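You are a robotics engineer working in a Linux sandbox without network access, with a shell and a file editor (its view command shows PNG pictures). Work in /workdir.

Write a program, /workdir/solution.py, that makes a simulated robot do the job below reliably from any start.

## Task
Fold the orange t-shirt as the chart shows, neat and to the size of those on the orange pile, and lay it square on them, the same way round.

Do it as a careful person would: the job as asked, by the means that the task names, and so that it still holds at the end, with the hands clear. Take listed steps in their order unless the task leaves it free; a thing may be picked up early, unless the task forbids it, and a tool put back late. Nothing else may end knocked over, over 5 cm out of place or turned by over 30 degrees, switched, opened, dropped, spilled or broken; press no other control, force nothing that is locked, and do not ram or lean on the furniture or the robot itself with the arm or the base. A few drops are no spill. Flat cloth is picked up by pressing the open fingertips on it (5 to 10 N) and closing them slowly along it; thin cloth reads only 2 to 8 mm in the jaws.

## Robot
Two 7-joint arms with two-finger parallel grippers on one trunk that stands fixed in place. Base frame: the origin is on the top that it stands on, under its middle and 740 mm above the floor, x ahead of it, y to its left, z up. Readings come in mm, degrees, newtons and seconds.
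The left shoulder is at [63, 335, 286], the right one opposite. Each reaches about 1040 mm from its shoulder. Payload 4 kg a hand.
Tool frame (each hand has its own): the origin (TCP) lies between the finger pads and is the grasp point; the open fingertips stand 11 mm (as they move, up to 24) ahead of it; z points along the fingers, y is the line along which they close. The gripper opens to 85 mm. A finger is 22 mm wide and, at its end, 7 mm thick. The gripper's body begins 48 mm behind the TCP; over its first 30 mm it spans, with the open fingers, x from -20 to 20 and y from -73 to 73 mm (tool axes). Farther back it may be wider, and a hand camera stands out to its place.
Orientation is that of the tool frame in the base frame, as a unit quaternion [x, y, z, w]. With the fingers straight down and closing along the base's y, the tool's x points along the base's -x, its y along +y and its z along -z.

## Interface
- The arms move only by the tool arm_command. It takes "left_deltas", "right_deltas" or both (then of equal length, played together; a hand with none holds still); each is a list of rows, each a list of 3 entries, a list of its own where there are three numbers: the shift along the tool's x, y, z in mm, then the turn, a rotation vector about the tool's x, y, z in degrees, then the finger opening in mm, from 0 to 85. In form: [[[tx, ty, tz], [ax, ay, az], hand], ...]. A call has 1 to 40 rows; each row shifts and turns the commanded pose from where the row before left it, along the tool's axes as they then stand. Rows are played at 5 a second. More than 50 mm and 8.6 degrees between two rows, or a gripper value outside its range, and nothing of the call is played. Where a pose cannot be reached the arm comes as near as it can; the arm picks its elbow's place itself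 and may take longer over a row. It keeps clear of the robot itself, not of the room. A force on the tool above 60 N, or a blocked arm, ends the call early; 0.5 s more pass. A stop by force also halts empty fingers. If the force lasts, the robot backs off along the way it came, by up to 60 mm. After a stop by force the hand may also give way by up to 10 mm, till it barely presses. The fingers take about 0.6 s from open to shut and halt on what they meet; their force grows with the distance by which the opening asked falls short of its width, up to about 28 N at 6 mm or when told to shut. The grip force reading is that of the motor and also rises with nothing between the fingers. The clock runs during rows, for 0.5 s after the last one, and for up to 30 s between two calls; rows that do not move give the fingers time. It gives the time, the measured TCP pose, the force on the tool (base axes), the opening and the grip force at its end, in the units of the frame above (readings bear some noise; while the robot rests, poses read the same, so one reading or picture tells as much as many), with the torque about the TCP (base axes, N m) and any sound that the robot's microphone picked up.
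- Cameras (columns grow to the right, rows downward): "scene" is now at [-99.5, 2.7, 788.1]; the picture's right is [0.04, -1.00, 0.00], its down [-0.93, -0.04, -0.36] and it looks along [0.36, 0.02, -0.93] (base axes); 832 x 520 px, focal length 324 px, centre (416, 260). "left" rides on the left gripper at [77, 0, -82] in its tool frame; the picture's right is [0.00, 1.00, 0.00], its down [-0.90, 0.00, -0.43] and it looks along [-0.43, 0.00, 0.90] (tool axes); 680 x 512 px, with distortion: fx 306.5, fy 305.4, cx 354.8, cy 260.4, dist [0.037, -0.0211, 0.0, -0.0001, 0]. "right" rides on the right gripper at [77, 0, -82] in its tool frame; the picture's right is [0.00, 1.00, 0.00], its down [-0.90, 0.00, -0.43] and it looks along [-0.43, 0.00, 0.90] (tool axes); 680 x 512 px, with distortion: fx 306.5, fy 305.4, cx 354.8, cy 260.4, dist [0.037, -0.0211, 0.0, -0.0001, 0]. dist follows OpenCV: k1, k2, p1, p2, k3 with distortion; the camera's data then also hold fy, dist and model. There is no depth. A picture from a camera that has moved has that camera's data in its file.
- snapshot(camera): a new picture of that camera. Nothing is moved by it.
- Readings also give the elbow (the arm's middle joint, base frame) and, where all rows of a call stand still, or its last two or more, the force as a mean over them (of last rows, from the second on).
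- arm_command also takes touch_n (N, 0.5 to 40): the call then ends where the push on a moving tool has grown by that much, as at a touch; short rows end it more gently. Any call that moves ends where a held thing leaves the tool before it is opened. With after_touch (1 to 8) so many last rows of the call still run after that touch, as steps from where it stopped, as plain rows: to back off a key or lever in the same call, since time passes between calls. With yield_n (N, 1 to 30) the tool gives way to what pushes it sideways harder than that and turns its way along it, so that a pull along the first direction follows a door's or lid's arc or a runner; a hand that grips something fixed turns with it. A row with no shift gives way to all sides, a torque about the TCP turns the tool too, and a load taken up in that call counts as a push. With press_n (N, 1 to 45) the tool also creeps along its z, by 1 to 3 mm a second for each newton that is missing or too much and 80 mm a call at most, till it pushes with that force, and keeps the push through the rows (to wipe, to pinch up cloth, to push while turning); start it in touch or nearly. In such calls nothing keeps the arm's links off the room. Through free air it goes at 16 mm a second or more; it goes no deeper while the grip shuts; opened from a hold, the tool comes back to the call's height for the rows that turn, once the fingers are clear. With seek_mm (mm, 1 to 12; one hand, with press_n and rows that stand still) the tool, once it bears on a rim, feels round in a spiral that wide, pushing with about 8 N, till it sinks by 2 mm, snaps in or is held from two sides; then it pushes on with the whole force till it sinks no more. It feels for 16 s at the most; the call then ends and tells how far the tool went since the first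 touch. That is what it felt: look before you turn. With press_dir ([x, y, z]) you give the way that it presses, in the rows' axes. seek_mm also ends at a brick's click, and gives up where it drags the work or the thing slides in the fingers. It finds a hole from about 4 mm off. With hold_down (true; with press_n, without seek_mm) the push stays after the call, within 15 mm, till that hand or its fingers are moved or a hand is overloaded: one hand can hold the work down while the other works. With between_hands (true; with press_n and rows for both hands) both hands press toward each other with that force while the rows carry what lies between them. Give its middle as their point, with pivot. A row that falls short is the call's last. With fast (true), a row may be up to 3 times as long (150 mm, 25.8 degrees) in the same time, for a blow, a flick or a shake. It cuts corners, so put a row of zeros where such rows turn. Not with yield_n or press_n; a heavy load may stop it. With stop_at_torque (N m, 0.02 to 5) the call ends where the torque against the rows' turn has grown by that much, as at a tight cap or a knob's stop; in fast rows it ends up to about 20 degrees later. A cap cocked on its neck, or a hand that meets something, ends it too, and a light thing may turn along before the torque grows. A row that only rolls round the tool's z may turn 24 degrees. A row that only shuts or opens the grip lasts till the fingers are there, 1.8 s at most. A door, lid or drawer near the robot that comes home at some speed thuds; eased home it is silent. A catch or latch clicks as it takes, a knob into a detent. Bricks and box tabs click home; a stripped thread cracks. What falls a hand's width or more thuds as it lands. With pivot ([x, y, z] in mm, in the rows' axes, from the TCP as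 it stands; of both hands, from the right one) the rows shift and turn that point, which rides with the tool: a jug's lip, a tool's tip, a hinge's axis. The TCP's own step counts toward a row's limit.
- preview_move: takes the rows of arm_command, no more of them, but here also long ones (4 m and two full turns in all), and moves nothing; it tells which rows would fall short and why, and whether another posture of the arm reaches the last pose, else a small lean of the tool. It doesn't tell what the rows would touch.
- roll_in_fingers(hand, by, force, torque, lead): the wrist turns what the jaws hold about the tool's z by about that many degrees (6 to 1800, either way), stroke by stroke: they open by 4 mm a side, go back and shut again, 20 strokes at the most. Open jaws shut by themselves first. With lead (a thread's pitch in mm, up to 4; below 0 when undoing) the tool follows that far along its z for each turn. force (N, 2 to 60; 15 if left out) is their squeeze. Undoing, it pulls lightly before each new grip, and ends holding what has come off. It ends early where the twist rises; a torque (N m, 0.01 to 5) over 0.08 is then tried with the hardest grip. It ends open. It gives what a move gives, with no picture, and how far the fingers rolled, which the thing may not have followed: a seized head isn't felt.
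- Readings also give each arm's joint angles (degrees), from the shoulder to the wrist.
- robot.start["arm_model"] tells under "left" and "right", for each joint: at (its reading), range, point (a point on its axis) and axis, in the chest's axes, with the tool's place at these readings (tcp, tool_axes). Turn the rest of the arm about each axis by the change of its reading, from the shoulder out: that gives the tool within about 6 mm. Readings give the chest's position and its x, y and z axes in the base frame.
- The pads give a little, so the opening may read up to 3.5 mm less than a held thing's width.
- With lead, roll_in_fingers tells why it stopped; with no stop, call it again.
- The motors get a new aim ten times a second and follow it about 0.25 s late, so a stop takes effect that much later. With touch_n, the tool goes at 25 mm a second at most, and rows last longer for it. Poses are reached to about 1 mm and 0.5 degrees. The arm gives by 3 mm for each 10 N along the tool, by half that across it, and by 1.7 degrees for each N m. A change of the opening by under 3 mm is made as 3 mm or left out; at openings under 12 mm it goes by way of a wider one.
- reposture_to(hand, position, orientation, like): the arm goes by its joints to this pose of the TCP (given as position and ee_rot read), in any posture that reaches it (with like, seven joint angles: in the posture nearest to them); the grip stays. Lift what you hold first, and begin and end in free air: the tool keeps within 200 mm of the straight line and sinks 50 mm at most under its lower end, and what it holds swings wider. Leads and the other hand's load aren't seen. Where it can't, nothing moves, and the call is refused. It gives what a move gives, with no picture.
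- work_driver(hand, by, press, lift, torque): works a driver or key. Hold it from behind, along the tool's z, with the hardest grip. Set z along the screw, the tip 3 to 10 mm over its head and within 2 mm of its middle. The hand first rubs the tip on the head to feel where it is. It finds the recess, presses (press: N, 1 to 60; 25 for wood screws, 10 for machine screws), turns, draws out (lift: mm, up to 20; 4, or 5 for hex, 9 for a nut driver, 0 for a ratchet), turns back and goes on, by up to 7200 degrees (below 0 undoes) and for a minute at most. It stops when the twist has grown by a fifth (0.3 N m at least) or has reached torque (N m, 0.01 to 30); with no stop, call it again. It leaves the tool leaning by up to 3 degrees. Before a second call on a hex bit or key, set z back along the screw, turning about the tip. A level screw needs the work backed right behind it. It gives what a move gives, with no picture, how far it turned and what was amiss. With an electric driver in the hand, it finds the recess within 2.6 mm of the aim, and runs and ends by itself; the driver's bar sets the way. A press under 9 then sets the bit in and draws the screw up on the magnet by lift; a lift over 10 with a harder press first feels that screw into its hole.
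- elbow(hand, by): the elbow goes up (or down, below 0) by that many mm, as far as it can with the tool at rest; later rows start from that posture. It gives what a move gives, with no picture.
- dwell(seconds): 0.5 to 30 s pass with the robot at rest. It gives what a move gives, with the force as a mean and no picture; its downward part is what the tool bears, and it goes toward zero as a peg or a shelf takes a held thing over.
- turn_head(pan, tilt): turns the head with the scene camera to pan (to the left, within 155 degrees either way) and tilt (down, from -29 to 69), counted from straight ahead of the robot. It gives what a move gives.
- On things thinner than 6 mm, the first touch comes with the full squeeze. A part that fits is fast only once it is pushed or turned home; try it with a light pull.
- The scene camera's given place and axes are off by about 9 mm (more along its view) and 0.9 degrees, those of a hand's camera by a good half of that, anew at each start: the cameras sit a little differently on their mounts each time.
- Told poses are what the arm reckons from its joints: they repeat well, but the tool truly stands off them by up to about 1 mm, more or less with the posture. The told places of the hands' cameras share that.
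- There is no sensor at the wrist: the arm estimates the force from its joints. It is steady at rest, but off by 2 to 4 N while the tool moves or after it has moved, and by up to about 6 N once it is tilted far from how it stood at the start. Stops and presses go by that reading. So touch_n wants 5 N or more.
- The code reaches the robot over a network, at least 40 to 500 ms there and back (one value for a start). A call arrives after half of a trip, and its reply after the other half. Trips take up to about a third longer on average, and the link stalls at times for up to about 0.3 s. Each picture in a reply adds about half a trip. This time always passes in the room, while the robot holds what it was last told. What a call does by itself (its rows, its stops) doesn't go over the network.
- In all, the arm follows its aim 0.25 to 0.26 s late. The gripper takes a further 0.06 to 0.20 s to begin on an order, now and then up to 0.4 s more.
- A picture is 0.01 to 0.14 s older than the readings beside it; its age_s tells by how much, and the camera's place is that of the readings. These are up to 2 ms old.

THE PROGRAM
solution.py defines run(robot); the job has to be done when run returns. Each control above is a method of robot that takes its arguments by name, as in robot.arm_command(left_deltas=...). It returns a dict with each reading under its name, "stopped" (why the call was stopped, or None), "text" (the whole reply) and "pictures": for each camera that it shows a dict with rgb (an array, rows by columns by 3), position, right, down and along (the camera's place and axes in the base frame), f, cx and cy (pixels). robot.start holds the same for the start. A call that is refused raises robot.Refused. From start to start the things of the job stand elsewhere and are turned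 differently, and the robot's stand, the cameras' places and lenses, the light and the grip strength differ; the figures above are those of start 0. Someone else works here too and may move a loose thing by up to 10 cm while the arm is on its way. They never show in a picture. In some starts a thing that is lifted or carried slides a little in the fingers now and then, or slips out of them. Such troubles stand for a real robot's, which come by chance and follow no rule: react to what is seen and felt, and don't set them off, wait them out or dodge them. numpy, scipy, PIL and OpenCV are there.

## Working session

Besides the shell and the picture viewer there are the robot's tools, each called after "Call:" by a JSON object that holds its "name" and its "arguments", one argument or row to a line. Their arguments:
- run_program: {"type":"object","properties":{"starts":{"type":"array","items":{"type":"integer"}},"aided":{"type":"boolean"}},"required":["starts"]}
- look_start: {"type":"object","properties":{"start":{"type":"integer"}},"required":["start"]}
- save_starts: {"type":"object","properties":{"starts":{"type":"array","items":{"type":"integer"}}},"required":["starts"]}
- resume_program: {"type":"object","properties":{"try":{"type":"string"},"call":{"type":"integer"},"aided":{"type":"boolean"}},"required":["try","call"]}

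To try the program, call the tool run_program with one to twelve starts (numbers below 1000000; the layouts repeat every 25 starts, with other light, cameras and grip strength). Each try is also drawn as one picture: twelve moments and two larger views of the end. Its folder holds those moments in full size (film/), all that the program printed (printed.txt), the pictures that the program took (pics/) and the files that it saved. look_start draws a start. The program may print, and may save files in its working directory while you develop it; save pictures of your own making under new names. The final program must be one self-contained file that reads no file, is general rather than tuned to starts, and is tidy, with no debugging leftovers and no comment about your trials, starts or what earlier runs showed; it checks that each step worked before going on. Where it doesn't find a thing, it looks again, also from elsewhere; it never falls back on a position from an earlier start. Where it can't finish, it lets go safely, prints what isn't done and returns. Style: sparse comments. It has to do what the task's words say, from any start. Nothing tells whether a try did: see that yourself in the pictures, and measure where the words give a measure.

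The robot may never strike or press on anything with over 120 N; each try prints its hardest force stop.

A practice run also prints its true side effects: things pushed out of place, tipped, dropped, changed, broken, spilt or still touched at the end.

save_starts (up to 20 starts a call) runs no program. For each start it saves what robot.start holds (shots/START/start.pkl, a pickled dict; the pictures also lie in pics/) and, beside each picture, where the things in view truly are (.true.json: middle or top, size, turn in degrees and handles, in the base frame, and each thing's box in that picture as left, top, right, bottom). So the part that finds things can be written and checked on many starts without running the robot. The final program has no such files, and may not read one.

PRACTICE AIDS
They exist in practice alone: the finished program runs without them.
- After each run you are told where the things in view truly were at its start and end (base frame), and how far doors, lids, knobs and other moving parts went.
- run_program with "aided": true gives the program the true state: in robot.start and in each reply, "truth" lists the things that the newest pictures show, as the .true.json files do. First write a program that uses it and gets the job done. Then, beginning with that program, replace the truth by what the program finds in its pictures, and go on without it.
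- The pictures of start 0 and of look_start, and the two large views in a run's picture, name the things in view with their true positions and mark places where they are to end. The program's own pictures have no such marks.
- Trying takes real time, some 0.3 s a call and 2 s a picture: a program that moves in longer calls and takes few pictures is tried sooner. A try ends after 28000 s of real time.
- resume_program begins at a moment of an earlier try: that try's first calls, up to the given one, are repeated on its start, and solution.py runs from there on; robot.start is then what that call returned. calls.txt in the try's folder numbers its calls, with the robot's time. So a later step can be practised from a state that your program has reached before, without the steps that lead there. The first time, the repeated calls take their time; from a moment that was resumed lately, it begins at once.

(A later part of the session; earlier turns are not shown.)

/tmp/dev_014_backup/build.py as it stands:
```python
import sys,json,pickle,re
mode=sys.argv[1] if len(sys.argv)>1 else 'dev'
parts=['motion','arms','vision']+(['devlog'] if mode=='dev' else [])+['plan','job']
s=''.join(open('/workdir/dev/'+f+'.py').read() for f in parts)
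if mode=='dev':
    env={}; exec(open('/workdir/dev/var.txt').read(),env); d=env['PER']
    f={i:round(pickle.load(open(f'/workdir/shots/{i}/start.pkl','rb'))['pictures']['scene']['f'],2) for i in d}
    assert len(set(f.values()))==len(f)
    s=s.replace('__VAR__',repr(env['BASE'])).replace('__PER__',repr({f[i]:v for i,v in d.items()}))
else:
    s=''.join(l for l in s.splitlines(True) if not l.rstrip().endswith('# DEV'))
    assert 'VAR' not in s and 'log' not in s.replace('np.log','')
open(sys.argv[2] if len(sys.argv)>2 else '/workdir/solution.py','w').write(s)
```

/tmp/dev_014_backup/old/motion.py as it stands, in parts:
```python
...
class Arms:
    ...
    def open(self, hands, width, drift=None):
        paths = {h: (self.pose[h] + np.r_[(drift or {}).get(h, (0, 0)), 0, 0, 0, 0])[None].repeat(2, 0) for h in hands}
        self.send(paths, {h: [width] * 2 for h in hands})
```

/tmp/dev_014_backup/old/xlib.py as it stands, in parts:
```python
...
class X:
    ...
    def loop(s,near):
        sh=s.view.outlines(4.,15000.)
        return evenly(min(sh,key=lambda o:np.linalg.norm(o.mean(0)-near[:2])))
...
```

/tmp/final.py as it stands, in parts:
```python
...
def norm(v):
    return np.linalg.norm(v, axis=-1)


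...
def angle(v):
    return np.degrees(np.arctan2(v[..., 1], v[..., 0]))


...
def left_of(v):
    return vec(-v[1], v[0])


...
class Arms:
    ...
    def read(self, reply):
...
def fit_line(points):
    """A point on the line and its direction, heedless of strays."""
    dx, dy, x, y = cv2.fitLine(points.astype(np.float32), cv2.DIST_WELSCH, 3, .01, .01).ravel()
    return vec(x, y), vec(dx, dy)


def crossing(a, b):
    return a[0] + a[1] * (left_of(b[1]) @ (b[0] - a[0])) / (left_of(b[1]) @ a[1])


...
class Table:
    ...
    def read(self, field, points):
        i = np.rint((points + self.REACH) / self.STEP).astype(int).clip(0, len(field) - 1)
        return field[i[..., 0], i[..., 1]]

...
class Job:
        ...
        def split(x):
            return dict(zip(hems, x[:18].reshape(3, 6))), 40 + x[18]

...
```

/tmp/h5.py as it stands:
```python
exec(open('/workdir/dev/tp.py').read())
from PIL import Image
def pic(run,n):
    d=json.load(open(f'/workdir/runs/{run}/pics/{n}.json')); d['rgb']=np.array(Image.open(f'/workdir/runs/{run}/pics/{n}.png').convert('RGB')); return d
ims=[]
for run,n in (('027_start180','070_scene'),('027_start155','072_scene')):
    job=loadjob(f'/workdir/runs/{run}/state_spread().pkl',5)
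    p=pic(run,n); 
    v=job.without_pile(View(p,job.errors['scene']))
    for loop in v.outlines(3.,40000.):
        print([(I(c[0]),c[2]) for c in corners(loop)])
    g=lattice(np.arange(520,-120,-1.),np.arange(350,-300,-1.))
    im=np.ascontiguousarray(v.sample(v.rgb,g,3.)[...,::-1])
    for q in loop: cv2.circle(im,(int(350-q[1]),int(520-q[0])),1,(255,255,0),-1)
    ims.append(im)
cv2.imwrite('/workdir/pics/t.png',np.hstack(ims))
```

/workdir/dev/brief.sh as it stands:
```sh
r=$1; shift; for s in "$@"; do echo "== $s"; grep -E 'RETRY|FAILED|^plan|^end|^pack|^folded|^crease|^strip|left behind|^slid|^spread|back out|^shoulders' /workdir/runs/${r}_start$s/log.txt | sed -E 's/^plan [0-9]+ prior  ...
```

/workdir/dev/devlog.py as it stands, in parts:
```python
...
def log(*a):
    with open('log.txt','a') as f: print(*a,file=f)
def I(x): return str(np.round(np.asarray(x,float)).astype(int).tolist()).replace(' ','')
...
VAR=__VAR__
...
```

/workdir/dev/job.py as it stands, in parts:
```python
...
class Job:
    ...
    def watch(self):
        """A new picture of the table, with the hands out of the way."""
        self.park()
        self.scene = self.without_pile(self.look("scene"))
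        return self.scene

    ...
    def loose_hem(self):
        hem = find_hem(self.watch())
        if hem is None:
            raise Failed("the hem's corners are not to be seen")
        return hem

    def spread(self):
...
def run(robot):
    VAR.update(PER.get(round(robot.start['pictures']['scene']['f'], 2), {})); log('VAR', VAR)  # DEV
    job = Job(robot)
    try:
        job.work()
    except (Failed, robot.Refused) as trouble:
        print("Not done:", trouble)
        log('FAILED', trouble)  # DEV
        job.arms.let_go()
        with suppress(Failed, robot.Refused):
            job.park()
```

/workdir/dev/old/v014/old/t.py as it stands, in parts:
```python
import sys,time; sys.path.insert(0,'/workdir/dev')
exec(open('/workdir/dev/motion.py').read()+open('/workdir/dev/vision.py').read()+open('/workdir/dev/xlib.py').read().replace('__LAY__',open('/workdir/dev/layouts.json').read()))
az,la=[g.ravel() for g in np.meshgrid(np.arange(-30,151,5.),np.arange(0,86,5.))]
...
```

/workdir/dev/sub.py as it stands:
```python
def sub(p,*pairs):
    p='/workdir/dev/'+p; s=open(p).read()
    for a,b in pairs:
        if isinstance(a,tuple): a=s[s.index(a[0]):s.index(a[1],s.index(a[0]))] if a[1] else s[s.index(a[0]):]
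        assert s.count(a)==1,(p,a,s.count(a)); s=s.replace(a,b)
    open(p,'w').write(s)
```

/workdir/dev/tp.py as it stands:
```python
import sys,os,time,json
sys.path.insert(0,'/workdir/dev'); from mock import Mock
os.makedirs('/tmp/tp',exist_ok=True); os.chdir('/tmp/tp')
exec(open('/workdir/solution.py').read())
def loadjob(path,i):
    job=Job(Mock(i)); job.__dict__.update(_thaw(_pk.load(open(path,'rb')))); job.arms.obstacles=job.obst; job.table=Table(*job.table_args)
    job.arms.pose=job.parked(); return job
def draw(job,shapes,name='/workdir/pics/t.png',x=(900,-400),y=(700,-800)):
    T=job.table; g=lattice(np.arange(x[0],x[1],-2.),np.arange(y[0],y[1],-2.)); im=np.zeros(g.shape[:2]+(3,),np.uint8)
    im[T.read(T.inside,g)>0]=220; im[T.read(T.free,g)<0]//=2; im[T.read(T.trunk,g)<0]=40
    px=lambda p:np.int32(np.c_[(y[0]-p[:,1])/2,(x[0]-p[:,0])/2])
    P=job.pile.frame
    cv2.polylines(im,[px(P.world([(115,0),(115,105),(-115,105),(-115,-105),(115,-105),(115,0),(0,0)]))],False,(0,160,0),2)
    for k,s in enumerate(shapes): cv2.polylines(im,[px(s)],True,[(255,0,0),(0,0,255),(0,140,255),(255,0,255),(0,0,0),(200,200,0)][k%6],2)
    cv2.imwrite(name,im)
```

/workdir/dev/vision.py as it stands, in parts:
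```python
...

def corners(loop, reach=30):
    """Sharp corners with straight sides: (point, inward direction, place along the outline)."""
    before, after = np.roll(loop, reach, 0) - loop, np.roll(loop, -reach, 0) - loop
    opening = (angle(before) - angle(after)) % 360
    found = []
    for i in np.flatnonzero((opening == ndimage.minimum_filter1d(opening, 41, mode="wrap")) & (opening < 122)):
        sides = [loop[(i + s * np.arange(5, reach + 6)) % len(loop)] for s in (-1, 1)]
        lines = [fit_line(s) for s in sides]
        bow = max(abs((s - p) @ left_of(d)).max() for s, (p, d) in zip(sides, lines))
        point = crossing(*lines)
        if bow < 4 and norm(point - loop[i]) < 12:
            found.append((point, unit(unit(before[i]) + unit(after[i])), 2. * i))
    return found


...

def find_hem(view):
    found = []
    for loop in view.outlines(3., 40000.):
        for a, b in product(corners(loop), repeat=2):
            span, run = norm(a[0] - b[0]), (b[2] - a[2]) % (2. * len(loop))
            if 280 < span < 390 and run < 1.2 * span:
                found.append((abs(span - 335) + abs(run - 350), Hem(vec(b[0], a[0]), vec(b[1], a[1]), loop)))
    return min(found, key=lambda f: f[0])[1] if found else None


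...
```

```bash
cd /workdir && cat dev/grid.py; python3 dev/grid.py 027 144 pack0,pack1,up1l,up1r,pack2,end 0.75 1 "(0,340,0,340)"; cp pics/t.png pics/t1.png; python3 -c "
import cv2,numpy as np
a=[cv2.imread(f'/workdir/runs/027_start144/o_raw{n}.png') for n in ('1l','1r','2l','2r')]
b=cv2.imread('/workdir/pics/t1.png')
m=np.vstack([np.hstack(a[:2]),np.hstack(a[2:])]); m=cv2.resize(m,(b.shape[1],int(m.shape[0]*b.shape[1]/m.shape[1])))
cv2.imwrite('/workdir/pics/t1.png',np.vstack([b,m]))"; sed -n 193,215p runs/027_start144/log.txt | cut -c1-420
```

```text
import sys,cv2,numpy as np,os
# grid.py run starts(comma) tags(comma) scale [rows per start group]
run=sys.argv[1]; starts=sys.argv[2].split(','); tags=sys.argv[3].split(','); sc=float(sys.argv[4]); per=int(sys.argv[5]) if len(sys.argv)>5 else 1
crop=eval(sys.argv[6]) if len(sys.argv)>6 else (60,400,100,500)
H,W=crop[1]-crop[0],crop[3]-crop[2]; ims=[]
for s in starts:
    for t in tags:
        f=f'/workdir/runs/{run}_start{s}/o_{t}.png'; a=np.zeros((H,W,3),np.uint8)
        if os.path.exists(f):
            b=cv2.imread(f)
            if b.shape[:2]==(480,560): a=b[crop[0]:crop[1],crop[2]:crop[3]]
            else: k=min(H/b.shape[0],W/b.shape[1]); b=cv2.resize(b,None,fx=k,fy=k,interpolation=cv2.INTER_AREA)[:H,:W]; a[:b.shape[0],:b.shape[1]]=b
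            m=a[...,2].astype(int)-a[...,1]>30
            if m.sum()>500: a=np.clip(a*(185/np.percentile(a[...,2][m],70)),0,255).astype(np.uint8)
        a=cv2.resize(a,None,fx=sc,fy=sc,interpolation=cv2.INTER_AREA if sc<1 else cv2.INTER_CUBIC); cv2.putText(a,f'{s}:{t}',(3,14),0,.5,(0,255,255),1); ims.append(a)
n=len(tags)*per
while len(ims)%n: ims.append(ims[0]*0)
cv2.imwrite('/workdir/pics/t.png',np.vstack([np.hstack(ims[i:i+n]) for i in range(0,len(ims),n)]))
t=534.2 r=3005  | l [323,-517,279,79,11,-39] e2/0 F[3,-2,0] w7.6 | r [294,-674,278,79,3,1] e2/0 F[0,2,0] w6.4
   elbow right [102,98] 2.7 [-16,20,60,92,-22,78,-22]
t=541.0 r=3067  | l [275,-507,195,80,11,-31] e222/29 F[1,-4,-3] w7.6 | r [233,-661,185,80,9,-1] e206/8 F[0,2,0] w6.4
   !! [75,62,-6,31,10,55,21] [-25,18,57,114,-28,57,-5] [275,-507,195,80,11,-31,233,-661,185,80,9,-1] ['left hand out of reach, approached as far as the arm can: row 6 (row 6: the arm would meet the other arm; short by 15.0 mm and 2.0 degrees)']
   elbow right [90,88] 1.5 [-25,18,56,114,-27,57,-5]
t=543.5 r=3091  | l [267,-505,189,80,10,-31] e212/29 F[-1,-5,-3] w7.6 | r [221,-659,176,79,7,-1] e192/8 F[0,1,-1] w6.4
   !! [76,62,-6,31,9,55,20] [-25,18,57,115,-27,56,-5] [267,-505,189,80,10,-31,221,-659,176,79,7,-1] ['left hand out of reach, approached as far as the arm can: row 1 (row 1: the arm would meet the other arm; short by 10.0 mm and 1.0 degrees)']
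   elbow right [89,66] 1.3 [-33,16,46,115,-22,54,-10]
t=547.9 r=3136  | l [104,-476,64,80,-20,-23] e5/1 F[5,-2,5] w8.0 | r [72,-632,60,80,16,-3] e1/0 F[2,1,0] w6.8
   elbow right [85,59] 1.3 [-85,26,27,133,-48,37,52]
t=550.6 r=3171  | l [88,-471,61,80,-21,-23] e4/1 F[2,0,2] w36.0 | r [57,-629,50,80,16,-2] e1/0 F[0,0,0] w35.6
   elbow right [61,9] 1.7 [-104,26,6,133,-39,30,44]
   back out left
t=553.8 r=3208  | l [105,-453,104,80,-21,-22] e1/0 F[3,0,1] w36.0 | r [16,-621,50,80,16,-3] e1/0 F[0,-1,-1] w35.6
STEP inspect() at 553.8
t=557.9 r=3222  | l [232,-27,261,138,-14,-11] e2/1 F[1,-1,-1] w36.0 | r [184,-557,259,114,8,-1] e3/0 F[1,-2,-2] w35.6
t=561.1 r=3229  | l [378,480,331,206,0,0] e3/0 F[0,-2,-1] w36.0 | r [380,-478,329,155,0,0] e1/0 F[1,0,-1] w35.6
t=569.1 r=3243  | l [380,479,330,205,0,0] e1/0 F[0,-3,-2] w36.0 | r [165,-603,319,111,0,0] e1/0 F[1,-1,-1] w85.2
end ('[8,-3]', 4.5, '[231,218]', '[-2,-18]')
t=571.5 r=3247  | l [380,478,330,205,0,0] e0/0 F[0,-1,-2] w36.0 | r [381,-479,331,155,0,0] e1/0 F[0,-1,0] w85.2
```

View /workdir/pics/t1.png

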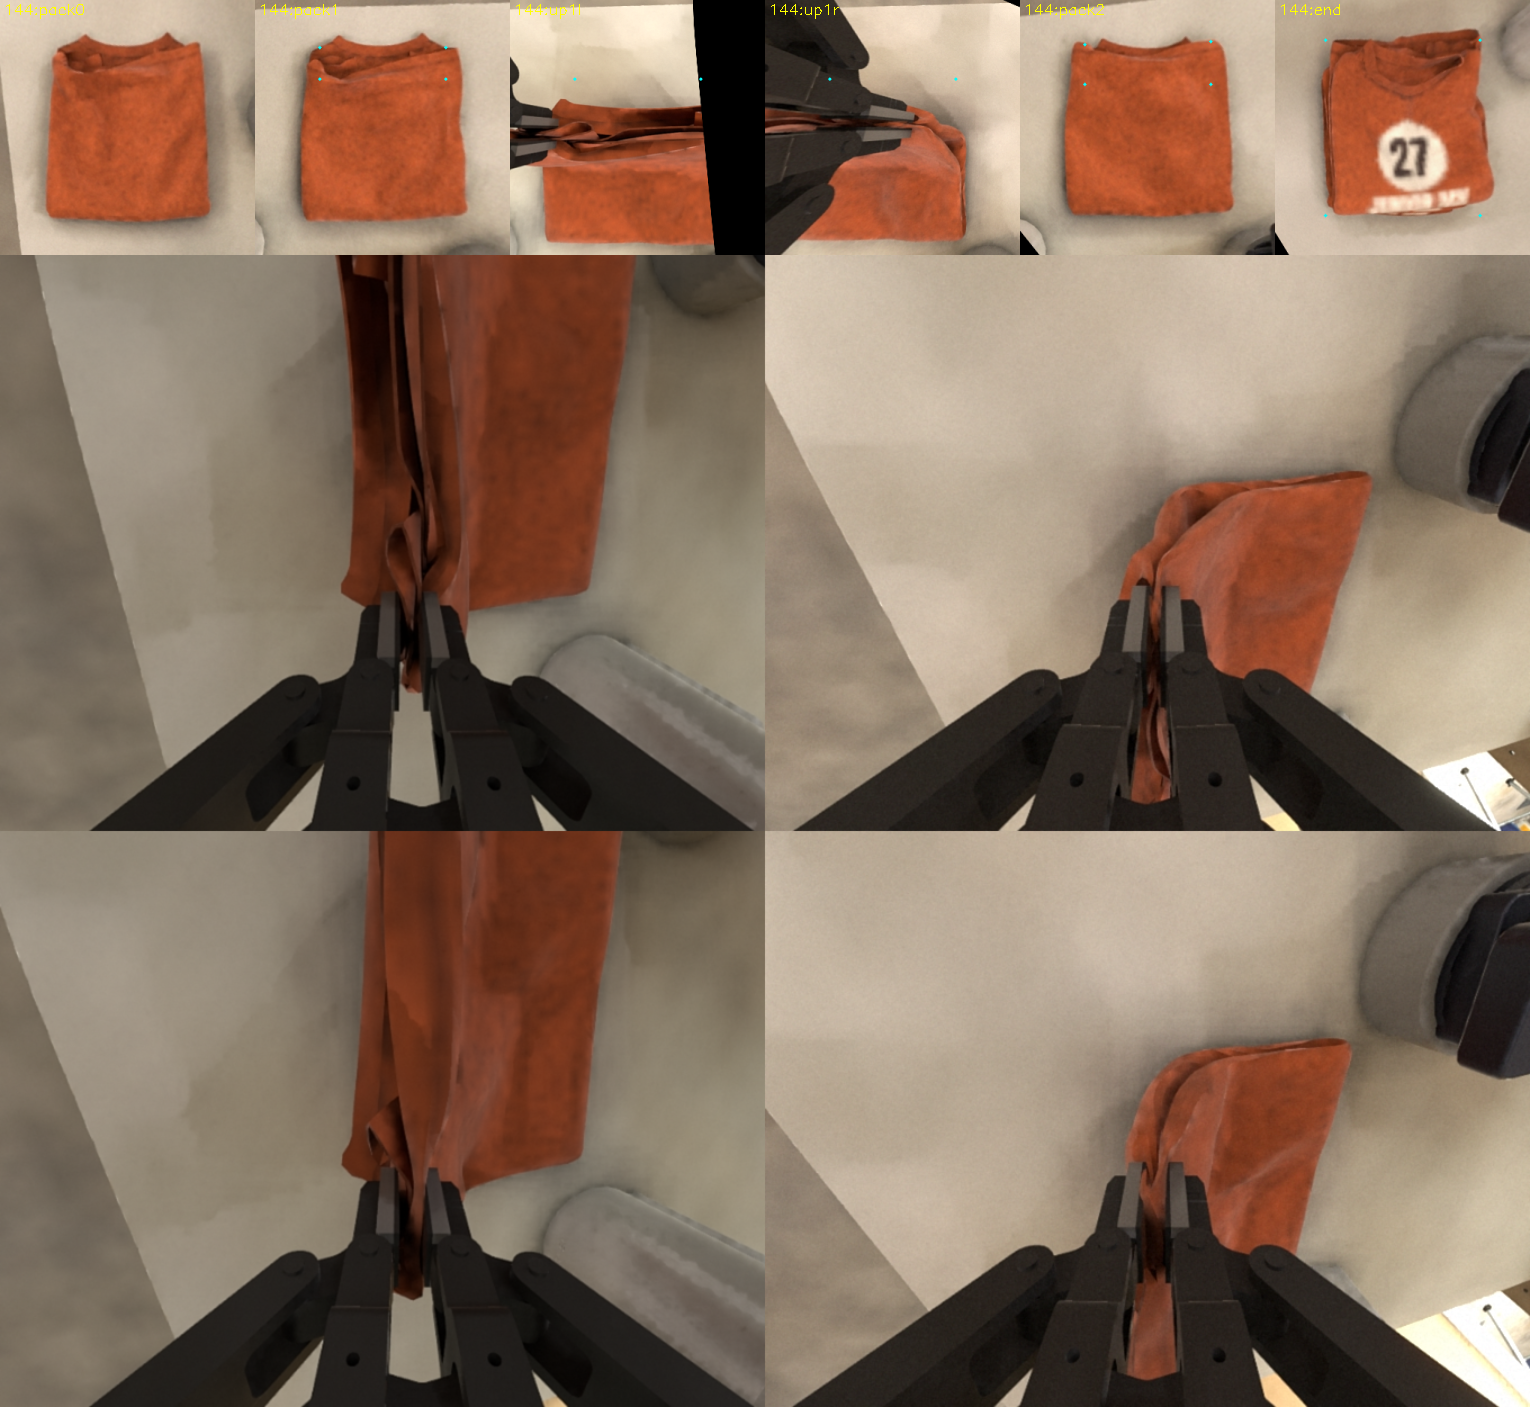

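```bash
cd /workdir && python3 - <<'EOF'
import glob,re
rows=[]
for f in sorted(glob.glob('runs/*/log.txt')):
    L=open(f).read().split('\n')
    for i,l in enumerate(L):
        m=re.match(r'left behind \[(.*?)\] \[(.*?)\]',l)
        if m:
            left=[float(x) for x in m[1].split()]; held=[float(x) for x in m[2].split(',')]
            rest=[x for x in L[i+1:] if x.startswith(('RETRY','end','FAILED'))]
            ws=[re.findall(r'w([\d.]+)',x) for x in L[i+1:i+14] if x.startswith('t=')]
            rows.append((min(held),f.split('/')[1],left,held,rest[:1],ws[:5]))
print(len(rows))
for r in sorted(rows):
    if r[0]<6.1 or max(r[2])>0: print(r[1:])
EOF
```

```text
59
('026_start106', [0.0, 0.0], [1.6, 9.8], ['RETRY stack a layer of the shirt stayed on the table'], [['9.8', '1.6'], ['36.3', '35.5'], ['36.3', '35.5'], ['36.3', '35.5'], ['36.3', '35.5']])
('019_start14', [0.0, 0.01], [4.8, 2.4], ['RETRY stack a layer of the shirt stayed on the table'], [['4.8', '2.4'], ['29.5', '29.2'], ['29.5', '29.2'], ['29.5', '29.2'], ['29.5', '29.2']])
('026_start106', [0.06, 0.0], [2.7, 9.8], ['RETRY stack a layer of the shirt stayed on the table'], [['9.8', '2.7'], ['36.7', '35.9'], ['36.7', '35.9'], ['36.3', '35.9'], ['36.3', '85.0']])
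('027_start144', [0.0, 0.0], [4.0, 7.6], ['RETRY stack a layer of the shirt stayed on the table'], [['7.6', '4.0'], ['35.6', '34.8'], ['35.6', '34.8'], ['35.6', '34.8'], ['35.6', '34.8']])
('019_start20', [0.0, 0.0], [4.7, 4.3], ['RETRY stack a layer of the shirt stayed on the table'], [['4.7', '4.3'], ['30.0', '29.6'], ['30.0', '29.6'], ['30.0', '29.6'], ['30.0', '29.6']])
('019_start4', [0.0, 0.0], [7.8, 4.3], ['RETRY stack a layer of the shirt stayed on the table'], [['7.8', '4.3'], ['35.6', '35.6'], ['35.6', '35.6'], ['35.6', '35.6'], ['35.6', '35.6']])
('025_start23', [0.0, 0.0], [8.3, 4.7], ['end None'], [['4.7', '8.3'], ['4.7', '8.3'], ['35.9', '36.4'], ['35.9', '36.4'], ['35.9', '36.4']])
('019_start11', [0.0, 0.09], [4.8, 5.9], ['RETRY stack a hand fell short'], [['4.8', '5.9'], ['4.4', '5.9'], ['4.4', '5.9'], ['4.4', '5.9'], ['4.4', '5.9']])
('019_start9', [0.0, 0.0], [4.9, 4.9], ["end ('[-7,8]', 0.3, '[236,238]', '[-2,5]')"], [['4.9', '4.3'], ['4.3', '4.3'], ['4.3', '4.9'], ['29.6', '29.9'], ['29.6', '29.6']])
('019_start23', [0.03, 0.0], [6.5, 5.2], ["end ('[1,-3]', 2.3, '[230,213]', '[-2,-27]')"], [['6.5', '5.2'], ['6.0', '5.2'], ['6.5', '5.2'], ['33.5', '33.3'], ['33.3', '33.3']])
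('026_start106', [0.0, 0.0], [5.9, 9.0], ['end None'], [['9.0', '5.5'], ['9.4', '5.5'], ['35.9', '35.5'], ['35.9', '35.5'], ['35.9', '35.5']])
('026_start123', [0.0, 0.0], [5.9, 6.6], ["end ('[-12,-2]', 3.7, '[238,211]', '[-2,-23]')"], [['6.6', '5.9'], ['6.6', '6.3'], ['32.9', '33.2'], ['32.9', '33.2'], ['32.9', '33.2']])
('019_start0', [0.0, 0.04], [6.4, 6.0], ['RETRY stack a hand fell short'], [['6.4', '6.0'], ['6.4', '6.0'], ['6.0', '6.0'], ['6.0', '6.0'], ['6.0', '6.0']])
('019_start16', [0.0, 0.0], [6.0, 6.8], ["end ('[3,11]', -4.4, '[244,225]', '[-19,27]')"], [['5.2', '6.8'], ['5.2', '6.8'], ['33.6', '34.0'], ['33.6', '34.0'], ['33.2', '34.0']])
('024_start2', [0.0, 0.0], [8.1, 6.0], ["end ('[11,2]', -91.3, '[217,246]', '[50,1]')"], [['6.0', '7.5'], ['6.0', '7.5'], ['6.4', '7.5'], ['35.2', '34.8'], ['35.2', '34.8']])
('019_start14', [0.0, 0.01], [6.5, 7.2], ["end ('[-4,9]', 2.3, '[239,246]', '[3,-6]')"], [['6.5', '7.2'], ['6.5', '7.2'], ['6.5', '7.6'], ['35.2', '35.5'], ['35.2', '35.5']])
('026_start120', [0.0, 0.04], [6.5, 8.2], ["end ('[-1,1]', 2.3, '[229,212]', '[4,-6]')"], [['8.2', '6.5'], ['7.5', '6.1'], ['7.5', '6.5'], ['34.7', '35.4'], ['34.7', '35.4']])
('019_start4', [0.0, 0.01], [8.7, 7.1], ["end ('[10,4]', 4.3, '[228,236]', '[7,-8]')"], [['8.4', '7.1'], ['8.1', '6.8'], ['8.1', '7.1'], ['36.0', '36.3'], ['36.0', '36.3']])
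('019_start0', [0.0, 0.18], [7.2, 7.6], ["end ('[-9,1]', -2.2, '[236,264]', '[-22,-4]')"], [['7.2', '7.2'], ['6.8', '6.8'], ['6.8', '6.8'], ['6.8', '6.8'], ['6.4', '7.2']])
('026_start116', [0.0, 0.08], [8.5, 7.8], ["end ('[-6,1]', -0.9, '[241,218]', '[0,5]')"], [['7.0', '8.1'], ['7.8', '8.1'], ['36.6', '36.3'], ['36.3', '35.9'], ['36.3', '35.9']])
```

```bash
cd /workdir && sed -n 186,194p runs/027_start144/log.txt | cut -c1-220; grep -c '!!' runs/027_*/log.txt runs/026_*/log.txt | tr '\n' ' '; grep -h '!!' runs/027_*/log.txt runs/026_*/log.txt | cut -c1-330; grep -n -i 'stack\|^\s*1[5-9][0-9]' runs/027_start144/calls.txt | sed -n 1,60p | cut -c1-100
```

```text
t=515.5 r=2742  | r [252,42,8,82,-15,7] e3/1 F[2,0,6] w7.2 | l [267,189,10,83,-18,-10] e3/0 F[1,-2,9] w8.8
t=518.9 r=2813  | l [229,196,96,83,-14,-9] e4/0 F[-1,-2,0] w8.0 | r [207,43,95,83,-14,6] e5/1 F[0,0,-2] w6.4
left behind [0. 0.] [6.4, 8.0]
t=524.5 r=2895  | l [224,96,280,82,-7,-7] e1/0 F[0,-1,-2] w8.0 | r [203,-61,280,82,-8,4] e1/0 F[2,0,-2] w6.4
t=527.8 r=2939  | l [287,-226,281,81,-1,-9] e3/0 F[0,-3,-3] w8.0 | r [260,-383,279,81,-1,2] e1/0 F[1,1,-2] w6.4
   elbow left [80,29] 1.9 [60,36,-11,58,2,79,30]
   elbow right [99,64] 1.4 [18,-14,26,118,5,76,-92]
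t=534.2 r=3005  | l [323,-517,279,79,11,-39] e2/0 F[3,-2,0] w7.6 | r [294,-674,278,79,3,1] e2/0 F[0,2,0] w6.4
   elbow right [102,98] 2.7 [-16,20,60,92,-22,78,-22]
runs/027_start125/log.txt:5 runs/027_start126/log.txt:1 runs/027_start128/log.txt:3 runs/027_start131/log.txt:3 runs/027_start133/log.txt:1 runs/027_start141/log.txt:1 runs/027_start142/log.txt:1 runs/027_start144/log.txt:5 runs/027_start145/log.txt:4 runs/027_start148/log.txt:3 runs/027_start155/log.txt:0 runs/027_start180/log.txt:0 runs/026_start102/log.txt:1 runs/026_start103/log.txt:3 runs/026_start105/log.txt:0 runs/026_start106/log.txt:3 runs/026_start109/log.txt:3 runs/026_start114/log.txt:3 runs/026_start116/log.txt:1 runs/026_start120/log.txt:3 runs/026_start122/log.txt:1 runs/026_start123/log.txt:3 runs/026_start124/log.txt:1 runs/026_start130/log.txt:0    !! [82,27,-14,39,-2,94,6] [-3,-23,-10,94,7,84,74] [21,-254,489,80,-10,-20,335,-329,483,260,27,-8] ['left hand out of reach, approached as far as the arm can: row 2 (row 2: the arm would meet the other arm; short by 19.0 mm and 2.0 degrees)']
   !! [-80,-44,-172,102,3,27,-53] [72,43,-6,104,-18,29,75] [42,-185,7,136,7,-9,100,162,7,316,-12,8] []
   !! [30,33,-5,130,9,17,-128] [14,33,-19,138,46,14,10] [328,150,5,265,0,0,297,-196,5,265,0,0] []
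   !! [104,48,28,100,-4,23,-86] [53,33,-12,130,14,21,-72] [201,-213,15,183,20,-11,192,-57,10,184,-3,-2] []
   !! [69,79,-32,30,-17,61,7] [-89,31,22,124,-36,43,66] [23,-485,74,107,-41,-25,50,-644,51,107,15,4] ["left hand out of reach, approached as far as the arm can: row 1 (row 1: the arm would meet the robot's body; short by 12.0 mm and 0.0 degrees)"]
   !! [46,54,-27,82,28,51,18] [61,29,2,143,-5,10,26] [333,-155,9,81,0,0,178,-129,9,261,-1,-2] []
   !! [69,48,-11,90,11,42,32] [103,41,8,106,-8,32,33] [194,-179,5,64,0,-1,-1,118,5,304,1,1] []
   !! [38,31,-9,143,33,8,-24] [18,41,-16,111,20,31,-102] [228,158,5,124,-1,0,428,-129,5,125,0,0] []
   !! [84,40,26,114,-31,32,-80] [5,39,-37,129,53,28,-40] [230,-48,9,224,1,0,333,-160,8,224,0,0] []
   !! [69,47,-11,93,13,41,-30] [100,42,2,104,-3,34,28] [187,-165,5,124,1,0,-10,128,5,304,0,0] []
   !! [41,33,-1,144,2,19,3] [28,44,-18,103,21,36,-105] [176,222,6,133,-11,10,415,-36,5,133,0,0] []
   !! [62,36,3,120,-4,24,-61] [29,31,-16,140,38,12,105] [248,1,9,185,0,0,259,-153,9,365,0,1] []
   !! [41,49,-19,89,20,45,14] [46,31,-8,137,20,13,26] [386,-82,10,99,0,0,231,-104,9,279,0,0] []
   !! [55,45,-24,102,27,39,-20] [37,38,-6,114,7,28,59] [215,-107,10,106,0,0,365,-63,9,286,0,0] []
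   !! [54,55,-34,85,36,51,56] [35,34,15,126,-22,22,-98] [219,-192,8,24,0,-1,378,-186,9,84,0,0] []
   !! [91,44,-9,101,31,30,-80] [64,45,-18,104,-1,27,60] [43,-186,6,136,7,-9,103,164,8,316,-11,9] []
   !! [27,32,-5,133,10,15,-126] [20,33,-19,138,44,14,6] [316,170,5,265,0,0,284,-176,5,265,0,0] []
   !! [48,30,13,143,-24,20,-16] [45,43,-32,113,39,34,80] [200,207,11,184,-10,6,216,50,9,363,0,1] []
   !! [75,62,-6,31,10,55,21] [-25,18,57,114,-28,57,-5] [275,-507,195,80,11,-31,233,-661,185,80,9,-1] ['left hand out of reach, approached as far as the arm can: row 6 (row 6: the arm would meet the other arm; short by 15.0 mm and 2.0 degrees)']
   !! [76,62,-6,31,9,55,20] [-25,18,57,115,-27,56,-5] [267,-505,189,80,10,-31,221,-659,176,79,7,-1] ['left hand out of reach, approached as far as the arm can: row 1 (row 1: the arm would meet the other arm; short by 10.0 mm and 1.0 degrees)']
   !! [79,27,-20,38,2,94,5] [-2,-24,-9,94,7,83,74] [21,-255,489,80,-10,-20,335,-328,482,260,27,-8] ['left hand out of reach, approached as far as the arm can: row 2 (row 2: the arm would meet the other arm; short by 19.0 mm and 2.0 degrees)']
   !! [53,35,-26,143,38,23,-9] [83,36,-20,142,21,23,-46] [115,165,8,76,-4,13,26,-186,7,255,0,-18] []
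   !! [28,34,-6,129,9,18,-126] [15,33,-20,137,44,16,11] [330,153,5,265,0,0,301,-193,5,266,0,0] []
   !! [88,38,20,118,-26,28,-77] [13,36,-37,142,55,25,-72] [162,-49,9,207,0,-1,222,-190,10,207,-5,-4] []
   !! [38,65,-80,79,51,88,-66] [68,33,-41,107,23,43,10] [176,-134,122,133,-11,8,-26,105,114,309,-7,5] ['left hand out of reach, approached as far as the arm can: row 5 (row 5: the arm would meet the other arm; short by 21.0 mm and 2.0 degrees)']
   !! [66,49,-13,88,7,42,-20] [84,42,-19,108,28,34,-62] [185,-195,6,120,-4,-3,23,110,5,240,2,1] []
   !! [71,35,9,124,-13,22,-83] [20,36,-27,131,42,22,-50] [216,7,8,211,0,0,295,-126,9,212,0,0] []
   !! [64,35,11,123,-15,23,-34] [26,34,-31,139,58,20,64] [261,27,8,173,1,0,237,-126,9,353,0,1] []
   !! [62,51,-21,87,23,46,-36] [98,41,1,106,-1,32,27] [203,-183,5,124,0,0,0,117,5,304,0,1] []
   !! [33,31,-14,143,33,12,-20] [21,39,-14,114,19,29,-107] [220,176,5,122,-3,3,404,-119,5,122,0,0] []
   !! [72,35,6,121,-9,24,-91] [13,36,-34,134,55,24,-61] [205,-15,9,213,0,0,287,-149,10,213,0,0] []
   !! [44,78,-95,70,66,103,-70] [76,37,-37,101,28,48,2] [163,-167,108,131,-11,10,-30,127,100,308,-2,3] ['left hand out of reach, approached as far as the arm can: row 6 (row 6: the arm would meet the other arm; short by 18.0 mm and 2.0 degrees)']
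   !! [33,32,-15,143,32,14,-18] [22,38,-14,118,20,26,-111] [209,177,5,120,-4,4,381,-125,5,120,0,0] []
   !! [63,34,0,126,-1,20,-72] [34,32,-18,138,40,14,-80] [218,25,7,190,0,0,241,-127,8,190,0,0] []
   !! [81,35,-18,143,20,22,-51] [58,35,-24,142,33,24,-12] [37,184,7,114,0,18,99,-173,8,280,-4,-15] []
   !! [25,31,-12,142,39,10,8] [28,33,-7,131,13,16,-128] [267,188,5,99,0,0,322,-156,5,99,0,0] []
   !! [63,45,-26,103,29,38,56] [33,32,-6,133,10,15,31] [142,-120,9,19,0,0,301,-146,9,259,0,0] []
   !! [54,34,-25,142,36,23,-8] [85,35,-18,143,19,22,-44] [114,165,8,76,-4,13,26,-186,6,255,0,-18] []
   !! [52,34,-22,143,35,21,-21] [13,34,-23,134,45,19,19] [127,165,7,95,-4,12,311,-183,5,275,0,0] []
   !! [99,39,28,117,-34,31,-82] [20,34,-30,142,48,21,-58] [133,-60,10,215,0,-1,217,-189,9,216,-5,-5] []
   !! [43,44,-15,100,18,38,1] [58,30,1,139,-3,10,57] [349,-47,11,111,0,0,204,-100,10,292,0,0] []
   !! [88,35,-16,143,22,23,-54] [58,35,-24,142,33,24,-12] [38,184,6,110,3,18,101,-172,8,280,-3,-15] []
   !! [14,35,-25,132,44,21,21] [59,34,-18,142,27,21,-20] [314,169,5,82,0,1,114,-168,7,262,-4,-13] []
   !! [57,46,-4,94,2,40,-152] [56,29,-10,144,23,11,4] [312,-106,9,271,-1,-1,155,-123,11,271,-2,-2] []
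   !! [66,35,10,124,-16,22,-39] [25,34,-30,139,58,19,69] [250,22,8,177,1,-1,236,-132,9,357,0,0] []
   !! [66,48,-16,93,18,42,-34] [100,42,2,104,-2,34,27] [187,-164,5,124,0,0,-9,126,6,304,0,0] []
   !! [41,32,-6,144,10,17,-1] [26,40,-16,114,20,30,-112] [179,205,6,125,-9,9,380,-84,5,125,0,0] []
   !! [70,36,6,120,-9,24,-83] [18,34,-28,136,49,20,-63] [215,-9,9,206,0,0,281,-150,9,206,0,0] []
   !! [58,51,-32,93,34,45,41] [50,34,19,127,-29,22,-92] [177,-168,8,35,0,-1,334,-128,9,95,0,0] []
150:150 419.3 s arm_command
151:151 420.3 s elbow
152:152 420.4 s snapshot
153:153 423.5 s arm_command
154:154 425.1 s reposture_to
155:155 425.3 s snapshot
156:156 428.4 s arm_command
157:157 430.5 s arm_command
158:158 432.1 s elbow
159:159 432.3 s snapshot
160:160 434.9 s arm_command
161:161 437.7 s arm_command
162:162 440.4 s reposture_to
163:163 447.0 s arm_command
164:164 449.3 s arm_command
165:165 450.6 s elbow
166:166 450.8 s snapshot
167:167 452.0 s arm_command
168:168 455.2 s arm_command
169:169 458.5 s arm_command
170:170 458.7 s snapshot
171:171 459.0 s snapshot
172:172 460.8 s arm_command
173:173 461.9 s arm_command
174:174 463.4 s arm_command
175:175 466.6 s arm_command
176:176 469.1 s arm_command
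177:177 473.5 s arm_command
178:178 473.7 s snapshot
179:179 479.1 s arm_command
180:180 479.3 s snapshot
181:181 482.1 s arm_command
182:182 482.3 s snapshot
183:183 485.9 s arm_command
184:184 488.3 s arm_command
185:185 490.2 s elbow
186:186 490.4 s snapshot
187:187 493.9 s arm_command
188:188 496.4 s arm_command
189:189 499.9 s reposture_to
190:190 507.0 s arm_command
191:191 509.3 s arm_command
192:192 510.6 s elbow
193:193 510.8 s snapshot
194:194 512.0 s arm_command
195:195 515.5 s arm_command
196:196 518.9 s arm_command
197:197 519.0 s snapshot
198:198 519.3 s snapshot
199:199 524.5 s arm_command
```

```bash
cd /workdir && cat >> /tmp/h5.py <<'EOF'
    reach=30
    before, after = np.roll(loop, reach, 0) - loop, np.roll(loop, -reach, 0) - loop
    opening = (angle(before) - angle(after)) % 360
    for i in np.flatnonzero((opening == ndimage.minimum_filter1d(opening, 41, mode="wrap")) & (opening < 140)):
        sides = [loop[(i + s * np.arange(5, reach + 6)) % len(loop)] for s in (-1, 1)]
        lines = [fit_line(s) for s in sides]
        print(I(loop[i]),I(opening[i]),[round(abs((s - p) @ left_of(d)).max(),1) for s, (p, d) in zip(sides, lines)],I(crossing(*lines)))
EOF
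sed -i "s#^cv2.imwrite('/workdir/pics/t.png',np.hstack(ims))##" /tmp/h5.py; python3 /tmp/h5.py; tail -5 runs/027_start180/calls.txt; tail -5 runs/027_start155/calls.txt
```

```text
[('[338,244]', np.float64(376.0))]
[445,-61] 123 [np.float64(7.4), np.float64(12.0)] [459,-45]
[338,243] 101 [np.float64(2.1), np.float64(0.8)] [338,244]
[13,181] 92 [np.float64(4.3), np.float64(2.8)] [6,186]
[40,41] 116 [np.float64(2.1), np.float64(10.2)] [39,32]
[40,-46] 98 [np.float64(9.9), np.float64(6.6)] [35,-41]
[44,-166] 79 [np.float64(4.4), np.float64(2.2)] [32,-170]
[436,-153] 128 [np.float64(2.4), np.float64(2.1)] [442,-158]
[('[349,235]', np.float64(336.0))]
[356,232] 101 [np.float64(3.5), np.float64(0.4)] [349,235]
[18,175] 98 [np.float64(4.7), np.float64(3.4)] [19,182]
[42,42] 114 [np.float64(2.0), np.float64(7.3)] [43,33]
[58,-35] 128 [np.float64(13.2), np.float64(1.1)] [60,-42]
[28,-151] 92 [np.float64(2.4), np.float64(7.9)] [9,-165]
[334,-160] 138 [np.float64(1.8), np.float64(1.8)] [333,-166]
[440,-86] 124 [np.float64(6.8), np.float64(3.7)] [453,-90]
51 197.0 s reposture_to
52 200.2 s reposture_to
53 200.6 s snapshot
54 201.2 s snapshot
55 201.8 s snapshot
53 198.9 s reposture_to
54 201.9 s reposture_to
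55 202.2 s snapshot
56 202.5 s snapshot
57 202.8 s snapshot
```

```bash
cd /workdir && python3 - <<'EOF'
exec(open('/workdir/dev/sub.py').read())
sub('vision.py',
 ('def corners(loop, reach=30):\n    """Sharp corners with straight sides: (point, inward direction, place along the outline)."""',
  'def corners(loop, wavy, reach=30):\n    """Sharp corners whose sides are no more wavy than that: (point, inward direction, place along the outline)."""'),
 ("if bow < 4 and norm(point - loop[i]) < 12:","if bow < wavy and norm(point - loop[i]) < 8 + wavy:"),
 ("def find_hem(view):","def find_hem(view, wavy=4):"),
 ("product(corners(loop), repeat=2)","product(corners(loop, wavy), repeat=2)"),
)
sub('job.py',
 ("        hem = find_hem(self.watch())\n","        view = self.watch()\n        hem = find_hem(view) or find_hem(view, 7) or find_hem(view, 12)\n"),
 ("    job = Job(robot)\n","    job = Job(robot)\n    if VAR.get('exec'): return exec(open(VAR['exec']).read(), globals(), locals())  # DEV\n"),
)
open('/workdir/dev/var.txt','w').write("BASE=dict(resume=('027_start180','spread()'))\nPER={}\n")
EOF
python3 dev/build.py
```

```text
(no output)
```

Call:
{"name": "resume_program", "arguments": {
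  "try": "027_start180",
  "call": 53,
  "aided": true
}}

```text
start 180: the program ran to its end; ended at 631 s after 154 calls; force stops 0; side effects: none; picture: runs/028_start180/film.png
truly, at the start (base frame, mm): orange t-shirt middle [245.0, 168.0, 23.0], its own corners (two of the hem, then the upper outer ends) [[174.0, -39.0, 2.0], [39.0, 260.0, 2.0], [308.0, 254.0, 1.0], [354.0, 183.0, 1.0]], the middle of its top edge [286.0, 221.0, 35.0], 38% lying open; folding chart middle [532.0, 75.0, 133.0], turned -70.0 degrees; folded orange t-shirt middle [152.0, 526.0, 31.0], turned -77.0 degrees; folded orange t-shirt middle [151.0, 535.0, 10.0], turned -80.0 degrees
truly, at the end (base frame, mm): orange t-shirt middle [136.0, 531.0, 54.0], its own corners (two of the hem, then the upper outer ends) [[211.0, 637.0, 45.0], [261.0, 506.0, 48.0], [160.0, 549.0, 46.0], [163.0, 537.0, 58.0]], the middle of its top edge [257.0, 564.0, 43.0], 29% lying open; folded orange t-shirt middle [152.0, 526.0, 31.0], turned -77.0 degrees; spray starch can middle [680.0, -400.0, 102.0], turned -114.0 degrees; folded orange t-shirt middle [151.0, 535.0, 10.0], turned -80.0 degrees
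Not done: the shirt does not lie square on the pile
```

```bash
cd /workdir && bash dev/brief.sh 028 180; python3 dev/grid.py 028 180 flat,drag,strip,moved 0.95 1 "(40,440,60,460)"; cp pics/t.png pics/t1.png;  python3 dev/grid.py 028 180 pack0,pack1,up1l,end 0.95 1 "(0,400,0,400)"; python3 -c "
import cv2,numpy as np
cv2.imwrite('/workdir/pics/t1.png',np.vstack([cv2.imread('/workdir/pics/t1.png'),cv2.imread('/workdir/pics/t.png')]))"; grep -A70 'STEP bring' runs/028_start180/log.txt | cut -c1-260
```

```text
== 180
spread [478,451] 166 [234,-14];crease [107,105,94,80];slid [[-2,-4],[478,5]];crease [112,108,106,104]; [77, 2] [205,151,-77] 75.0 ;slid [[-2,1],[478,-2]];strip [-93, -102, -99, -98, 99, 100, 99, 99] neck [479,7];shoulders 75.0 [-7,0] -2;folded [260,-119] -74 [250,200]; [95813, 5] [281,-59,-114] 1 ; [1011, 1] [261,-119,-94] -1 ;pack [260,-119] -94 [247,201] [115,121] [[73,-84],[79,84]] 50;left behind [0. 0.] [7.2, 9.6];   back out right;end ([-3,8], 6.8, [249,219], [10,-6]);RETRY inspect the shirt does not lie square on the pile;end ([-6,8], 6.8, [244,220], [15,-6]);RETRY inspect the shirt does not lie square on the pile;end ([-2,10], 6.2, [250,220], [9,-3]);RETRY inspect the shirt does not lie square on the pile;FAILED the shirt does not lie square on the pile; moved 0 0 0 0 0 0 0 0 top 79.0 top 79.0 top 79.0
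STEP bring_round() at 436.8
t=440.8 r=1237  | l [369,124,271,198,-4,-1] e1/0 F[0,1,0] w26.7 | r [299,-358,268,262,-4,-3] e1/0 F[1,0,-1] w27.3
t=444.5 r=1241  | l [380,478,331,205,0,0] e1/0 F[1,0,1] w26.7 | r [381,-478,331,155,0,0] e1/0 F[0,1,0] w27.3
t=450.8 r=1247  | l [331,138,380,157,0,0] e1/0 F[1,3,2] w85.3 | r [381,-478,331,155,0,0] e0/0 F[1,-1,0] w27.3
t=453.3 r=1248  | l [290,-159,319,115,0,0] e1/0 F[-1,1,2] w85.3 | r [379,-479,330,155,0,0] e1/0 F[2,0,0] w27.3
   elbow left [74,62] 1.4 [52,35,-29,54,17,94,-10]
## pack t=0 [[261, -209, 7], [326, -220, 10], [239, -134, 28], [258, -105, 17]] [298, -224, 2] top 46.0 c [[196, -239, 6], [385, -196, 5], [330, 21, 11], [132, -27, 16]]
folded [260,-119] -74 [250,200]
plan 71 prior 29 rough 7407 ['95813', '5'] 76 s [281,-59,-114] 1  BEST
plan 71 prior 2523 rough 2745 ['1011', '1'] 45 s [261,-119,-94] -1  BEST
take  {'left': '[182,-130,20,106,0,0]', 'right': '[332,-88,20,106,0,0]'}
t=488.4 r=1397  | l [222,-143,199,109,0,0] e2/0 F[0,0,1] w20.0 | r [351,-234,231,124,0,0] e1/0 F[0,0,0] w20.0
   elbow left [79,51] 1.6 [59,31,-20,82,11,68,-9]
t=491.9 r=1402  | l [182,-130,70,105,0,0] e0/0 F[-1,-1,1] w20.0 | r [332,-89,69,106,0,0] e1/0 F[1,0,0] w20.0
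   moved 0
t=493.8 r=1408  | l [182,-130,22,106,0,0] e1/0 F[0,2,1] w20.0 | r [332,-89,21,105,0,0] e0/0 F[1,-1,0] w20.0
t=496.5 r=1433  | l [183,-104,10,86,0,0] e12/0 F[0,-2,5] w20.3 | r [339,-112,8,86,0,0] e13/0 F[0,2,7] w20.3
   !! [60,43,-21,105,24,36,-1] [36,34,-1,124,1,22,-132] [183,-104,10,86,0,0,339,-112,8,86,0,0] []
STEP stack() at 496.5
t=499.4 r=1445  | l [268,149,252,138,0,0] e1/1 F[0,1,2] w20.0 | r [356,-272,250,116,0,0] e2/0 F[1,-1,0] w20.0
t=502.9 r=1448  | l [381,478,329,205,0,0] e1/0 F[1,0,1] w20.0 | r [380,-478,330,155,0,0] e1/0 F[0,0,-1] w20.0
t=509.2 r=1452  | l [193,504,320,154,0,0] e1/0 F[0,0,1] w85.3 | r [380,-478,330,155,0,0] e0/0 F[0,1,-1] w20.0
t=515.2 r=1459  | l [115,544,320,334,0,0] e1/0 F[0,1,1] w85.3 | r [380,-479,330,155,0,0] e0/0 F[0,0,-1] w20.0
pile [152,524] 11.1 [230,206]
t=520.3 r=1464  | l [381,478,329,205,0,0] e1/0 F[0,0,1] w85.3 | r [380,-479,330,155,0,0] e0/0 F[0,0,-1] w20.0
t=526.2 r=1472  | l [327,138,380,157,0,0] e1/0 F[0,1,0] w85.3 | r [380,-479,330,155,0,0] e0/0 F[1,0,-1] w20.0
t=528.7 r=1475  | l [278,-160,320,114,0,0] e1/0 F[0,3,2] w85.3 | r [380,-479,330,155,0,0] e1/1 F[1,0,-1] w20.0
   elbow left [88,42] 1.9 [57,33,-18,56,10,93,-6]
## pack t=0 [[230, -203, 7], [289, -235, 9], [235, -126, 28], [262, -105, 17]] [261, -229, 2] top 36.0 c [[353, -232, 6], [370, -8, 10], [167, 9, 14], [159, -210, 6]]
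pack [260,-119] -94 [247,201] [115,121] [[73,-84],[79,84]] 50
t=534.0 r=1480  | l [334,180,380,162,0,0] e2/0 F[0,0,1] w85.3 | r [380,-478,330,155,0,0] e0/0 F[0,0,-1] w20.0
t=537.0 r=1482  | l [380,476,330,205,0,0] e2/0 F[-1,1,0] w85.3 | r [380,-479,330,155,0,0] e0/0 F[1,0,0] w20.0
take  {'right': '[350,-26,11,176,-1,-16]', 'left': '[193,-10,13,176,11,-17]'}
t=544.7 r=1492  | l [274,200,252,189,6,-9] e1/0 F[0,1,2] w50.5 | r [364,-222,251,167,0,-9] e2/0 F[-1,0,-1] w49.9
t=549.3 r=1498  | l [194,-9,61,177,11,-16] e2/1 F[0,2,3] w50.5 | r [349,-27,60,176,-1,-16] e1/0 F[1,0,1] w49.9
   elbow right [79,61] 1.4 [42,42,-18,95,23,61,-74]
   moved 0
t=552.7 r=1505  | l [194,-10,14,176,11,-17] e0/0 F[-2,2,2] w50.5 | r [349,-25,12,176,-1,-16] e1/0 F[2,-1,0] w49.9
t=555.6 r=1540  | r [348,-50,8,177,-1,-16] e1/0 F[0,3,6] w7.2 | l [192,-36,11,176,11,-17] e2/0 F[0,4,8] w9.6
t=560.7 r=1604  | l [188,-76,98,177,11,-15] e2/0 F[0,2,2] w9.6 | r [345,-94,96,176,0,-14] e4/0 F[1,-1,0] w7.2
left behind [0. 0.] [7.2, 9.6]
## up t=0 [[228, -213, 6], [287, -244, 9], [233, -147, 34], [260, -123, 37]] [259, -238, 2] top 126.0 c [[352, -241, 6], [364, -90, 107], [162, -66, 101], [158, -220, 5]]
t=568.3 r=1681  | l [189,-49,281,164,12,-10] e0/0 F[0,1,1] w9.3 | r [345,-94,282,164,4,-10] e1/0 F[0,0,0] w7.2
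t=572.1 r=1721  | l [230,303,283,132,7,-9] e1/0 F[-1,0,0] w8.4 | r [338,183,280,132,5,-4] e1/0 F[0,0,-1] w6.7
   elbow left [191,113] 1.9 [22,-28,16,126,-1,72,42]
t=577.5 r=1770  | l [282,627,281,101,13,-4] e1/0 F[2,-3,3] w8.1 | r [313,468,280,104,16,29] e2/1 F[-1,2,-1] w6.7
   elbow left [252,39] 3.0 [68,-10,129,102,-6,69,143]
## hang t=0 [[273, 617, 91], [299, 507, 80], [259, 564, 173], [289, 548, 184]] [316, 545, 72] top 311.0 c [[276, 458, 108], [336, 465, 262], [293, 651, 135], [238, 641, 112]]
t=588.0 r=1867  | l [58,584,62,103,-4,4] e3/1 F[5,-3,8] w8.1 | r [109,428,68,88,-38,18] e1/1 F[-2,4,-1] w6.7
## laid t=0 [[212, 637, 44], [263, 508, 48], [161, 550, 46], [164, 537, 57]] [262, 564, 43] top 92.0 c [[111, 405, 67], [287, 474, 47], [216, 668, 48], [46, 612, 60]]
t=590.7 r=1900  | l [40,581,57,104,-6,3] e3/1 F[1,1,1] w36.0 | r [100,426,74,83,-47,20] e2/0 F[-1,2,-1] w35.7
   elbow right [63,35] 2.0 [63,78,-18,30,-35,75,-153]
   back out right
t=594.6 r=1930  | l [-1,573,59,105,-9,1] e0/0 F[1,1,1] w36.0 | r [136,411,105,83,-47,20] e1/0 F[-1,1,-1] w35.7
STEP inspect() at 594.6
t=598.9 r=1944  | l [185,527,270,155,-5,1] e1/0 F[1,0,0] w36.0 | r [254,-22,273,118,-24,11] e1/0 F[0,0,0] w35.7
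   elbow left [137,58] 2.2 [91,9,153,117,1,73,87]
t=604.4 r=1948  | l [380,479,331,206,0,0] e1/0 F[-1,2,0] w36.0 | r [382,-479,331,155,0,0] e3/0 F[1,1,0] w35.7
t=614.1 r=1957  | l [173,564,320,245,0,0] e2/1 F[-1,1,1] w85.3 | r [379,-480,330,156,0,0] e1/1 F[2,0,1] w35.7
## end t=0 [[211, 637, 45], [261, 506, 48], [160, 549, 46], [163, 537, 58]] [257, 564, 43] top 79.0 c [[70, 407, 74], [284, 475, 51], [210, 669, 49], [-2, 591, 55]]
end ('[-3,8]', 6.8, '[249,219]', '[10,-6]')
t=617.6 r=1962  | l [378,479,331,205,0,0] e2/0 F[0,1,2] w85.3 | r [380,-477,330,155,0,0] e2/0 F[0,1,-1] w35.7
RETRY inspect the shirt does not lie square on the pile
t=621.8 r=1966  | l [128,560,321,305,0,0] e2/0 F[1,1,2] w85.3 | r [379,-479,331,155,0,0] e1/0 F[1,-1,0] w35.7
## end t=0 [[211, 637, 45], [261, 506, 48], [160, 549, 46], [163, 537, 58]] [257, 564, 43] top 79.0 c [[70, 407, 74], [284, 475, 51], [210, 669, 49], [-2, 591, 55]]
end ('[-6,8]', 6.8, '[244,220]', '[15,-6]')
t=625.9 r=1971  | l [380,478,330,205,0,0] e1/0 F[0,2,0] w85.3 | r [380,-479,330,155,0,0] e0/0 F[0,0,-1] w35.7
RETRY inspect the shirt does not lie square on the pile
t=627.8 r=1973  | l [196,527,319,185,0,0] e1/1 F[0,1,2] w85.3 | r [380,-478,331,155,0,0] e1/0 F[0,-1,-2] w35.7
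## end t=0 [[211, 637, 45], [261, 506, 48], [160, 549, 46], [163, 537, 58]] [257, 564, 43] top 79.0 c [[70, 407, 74], [284, 475, 51], [210, 669, 49], [-2, 591, 55]]
end ('[-2,10]', 6.2, '[250,220]', '[9,-3]')
```

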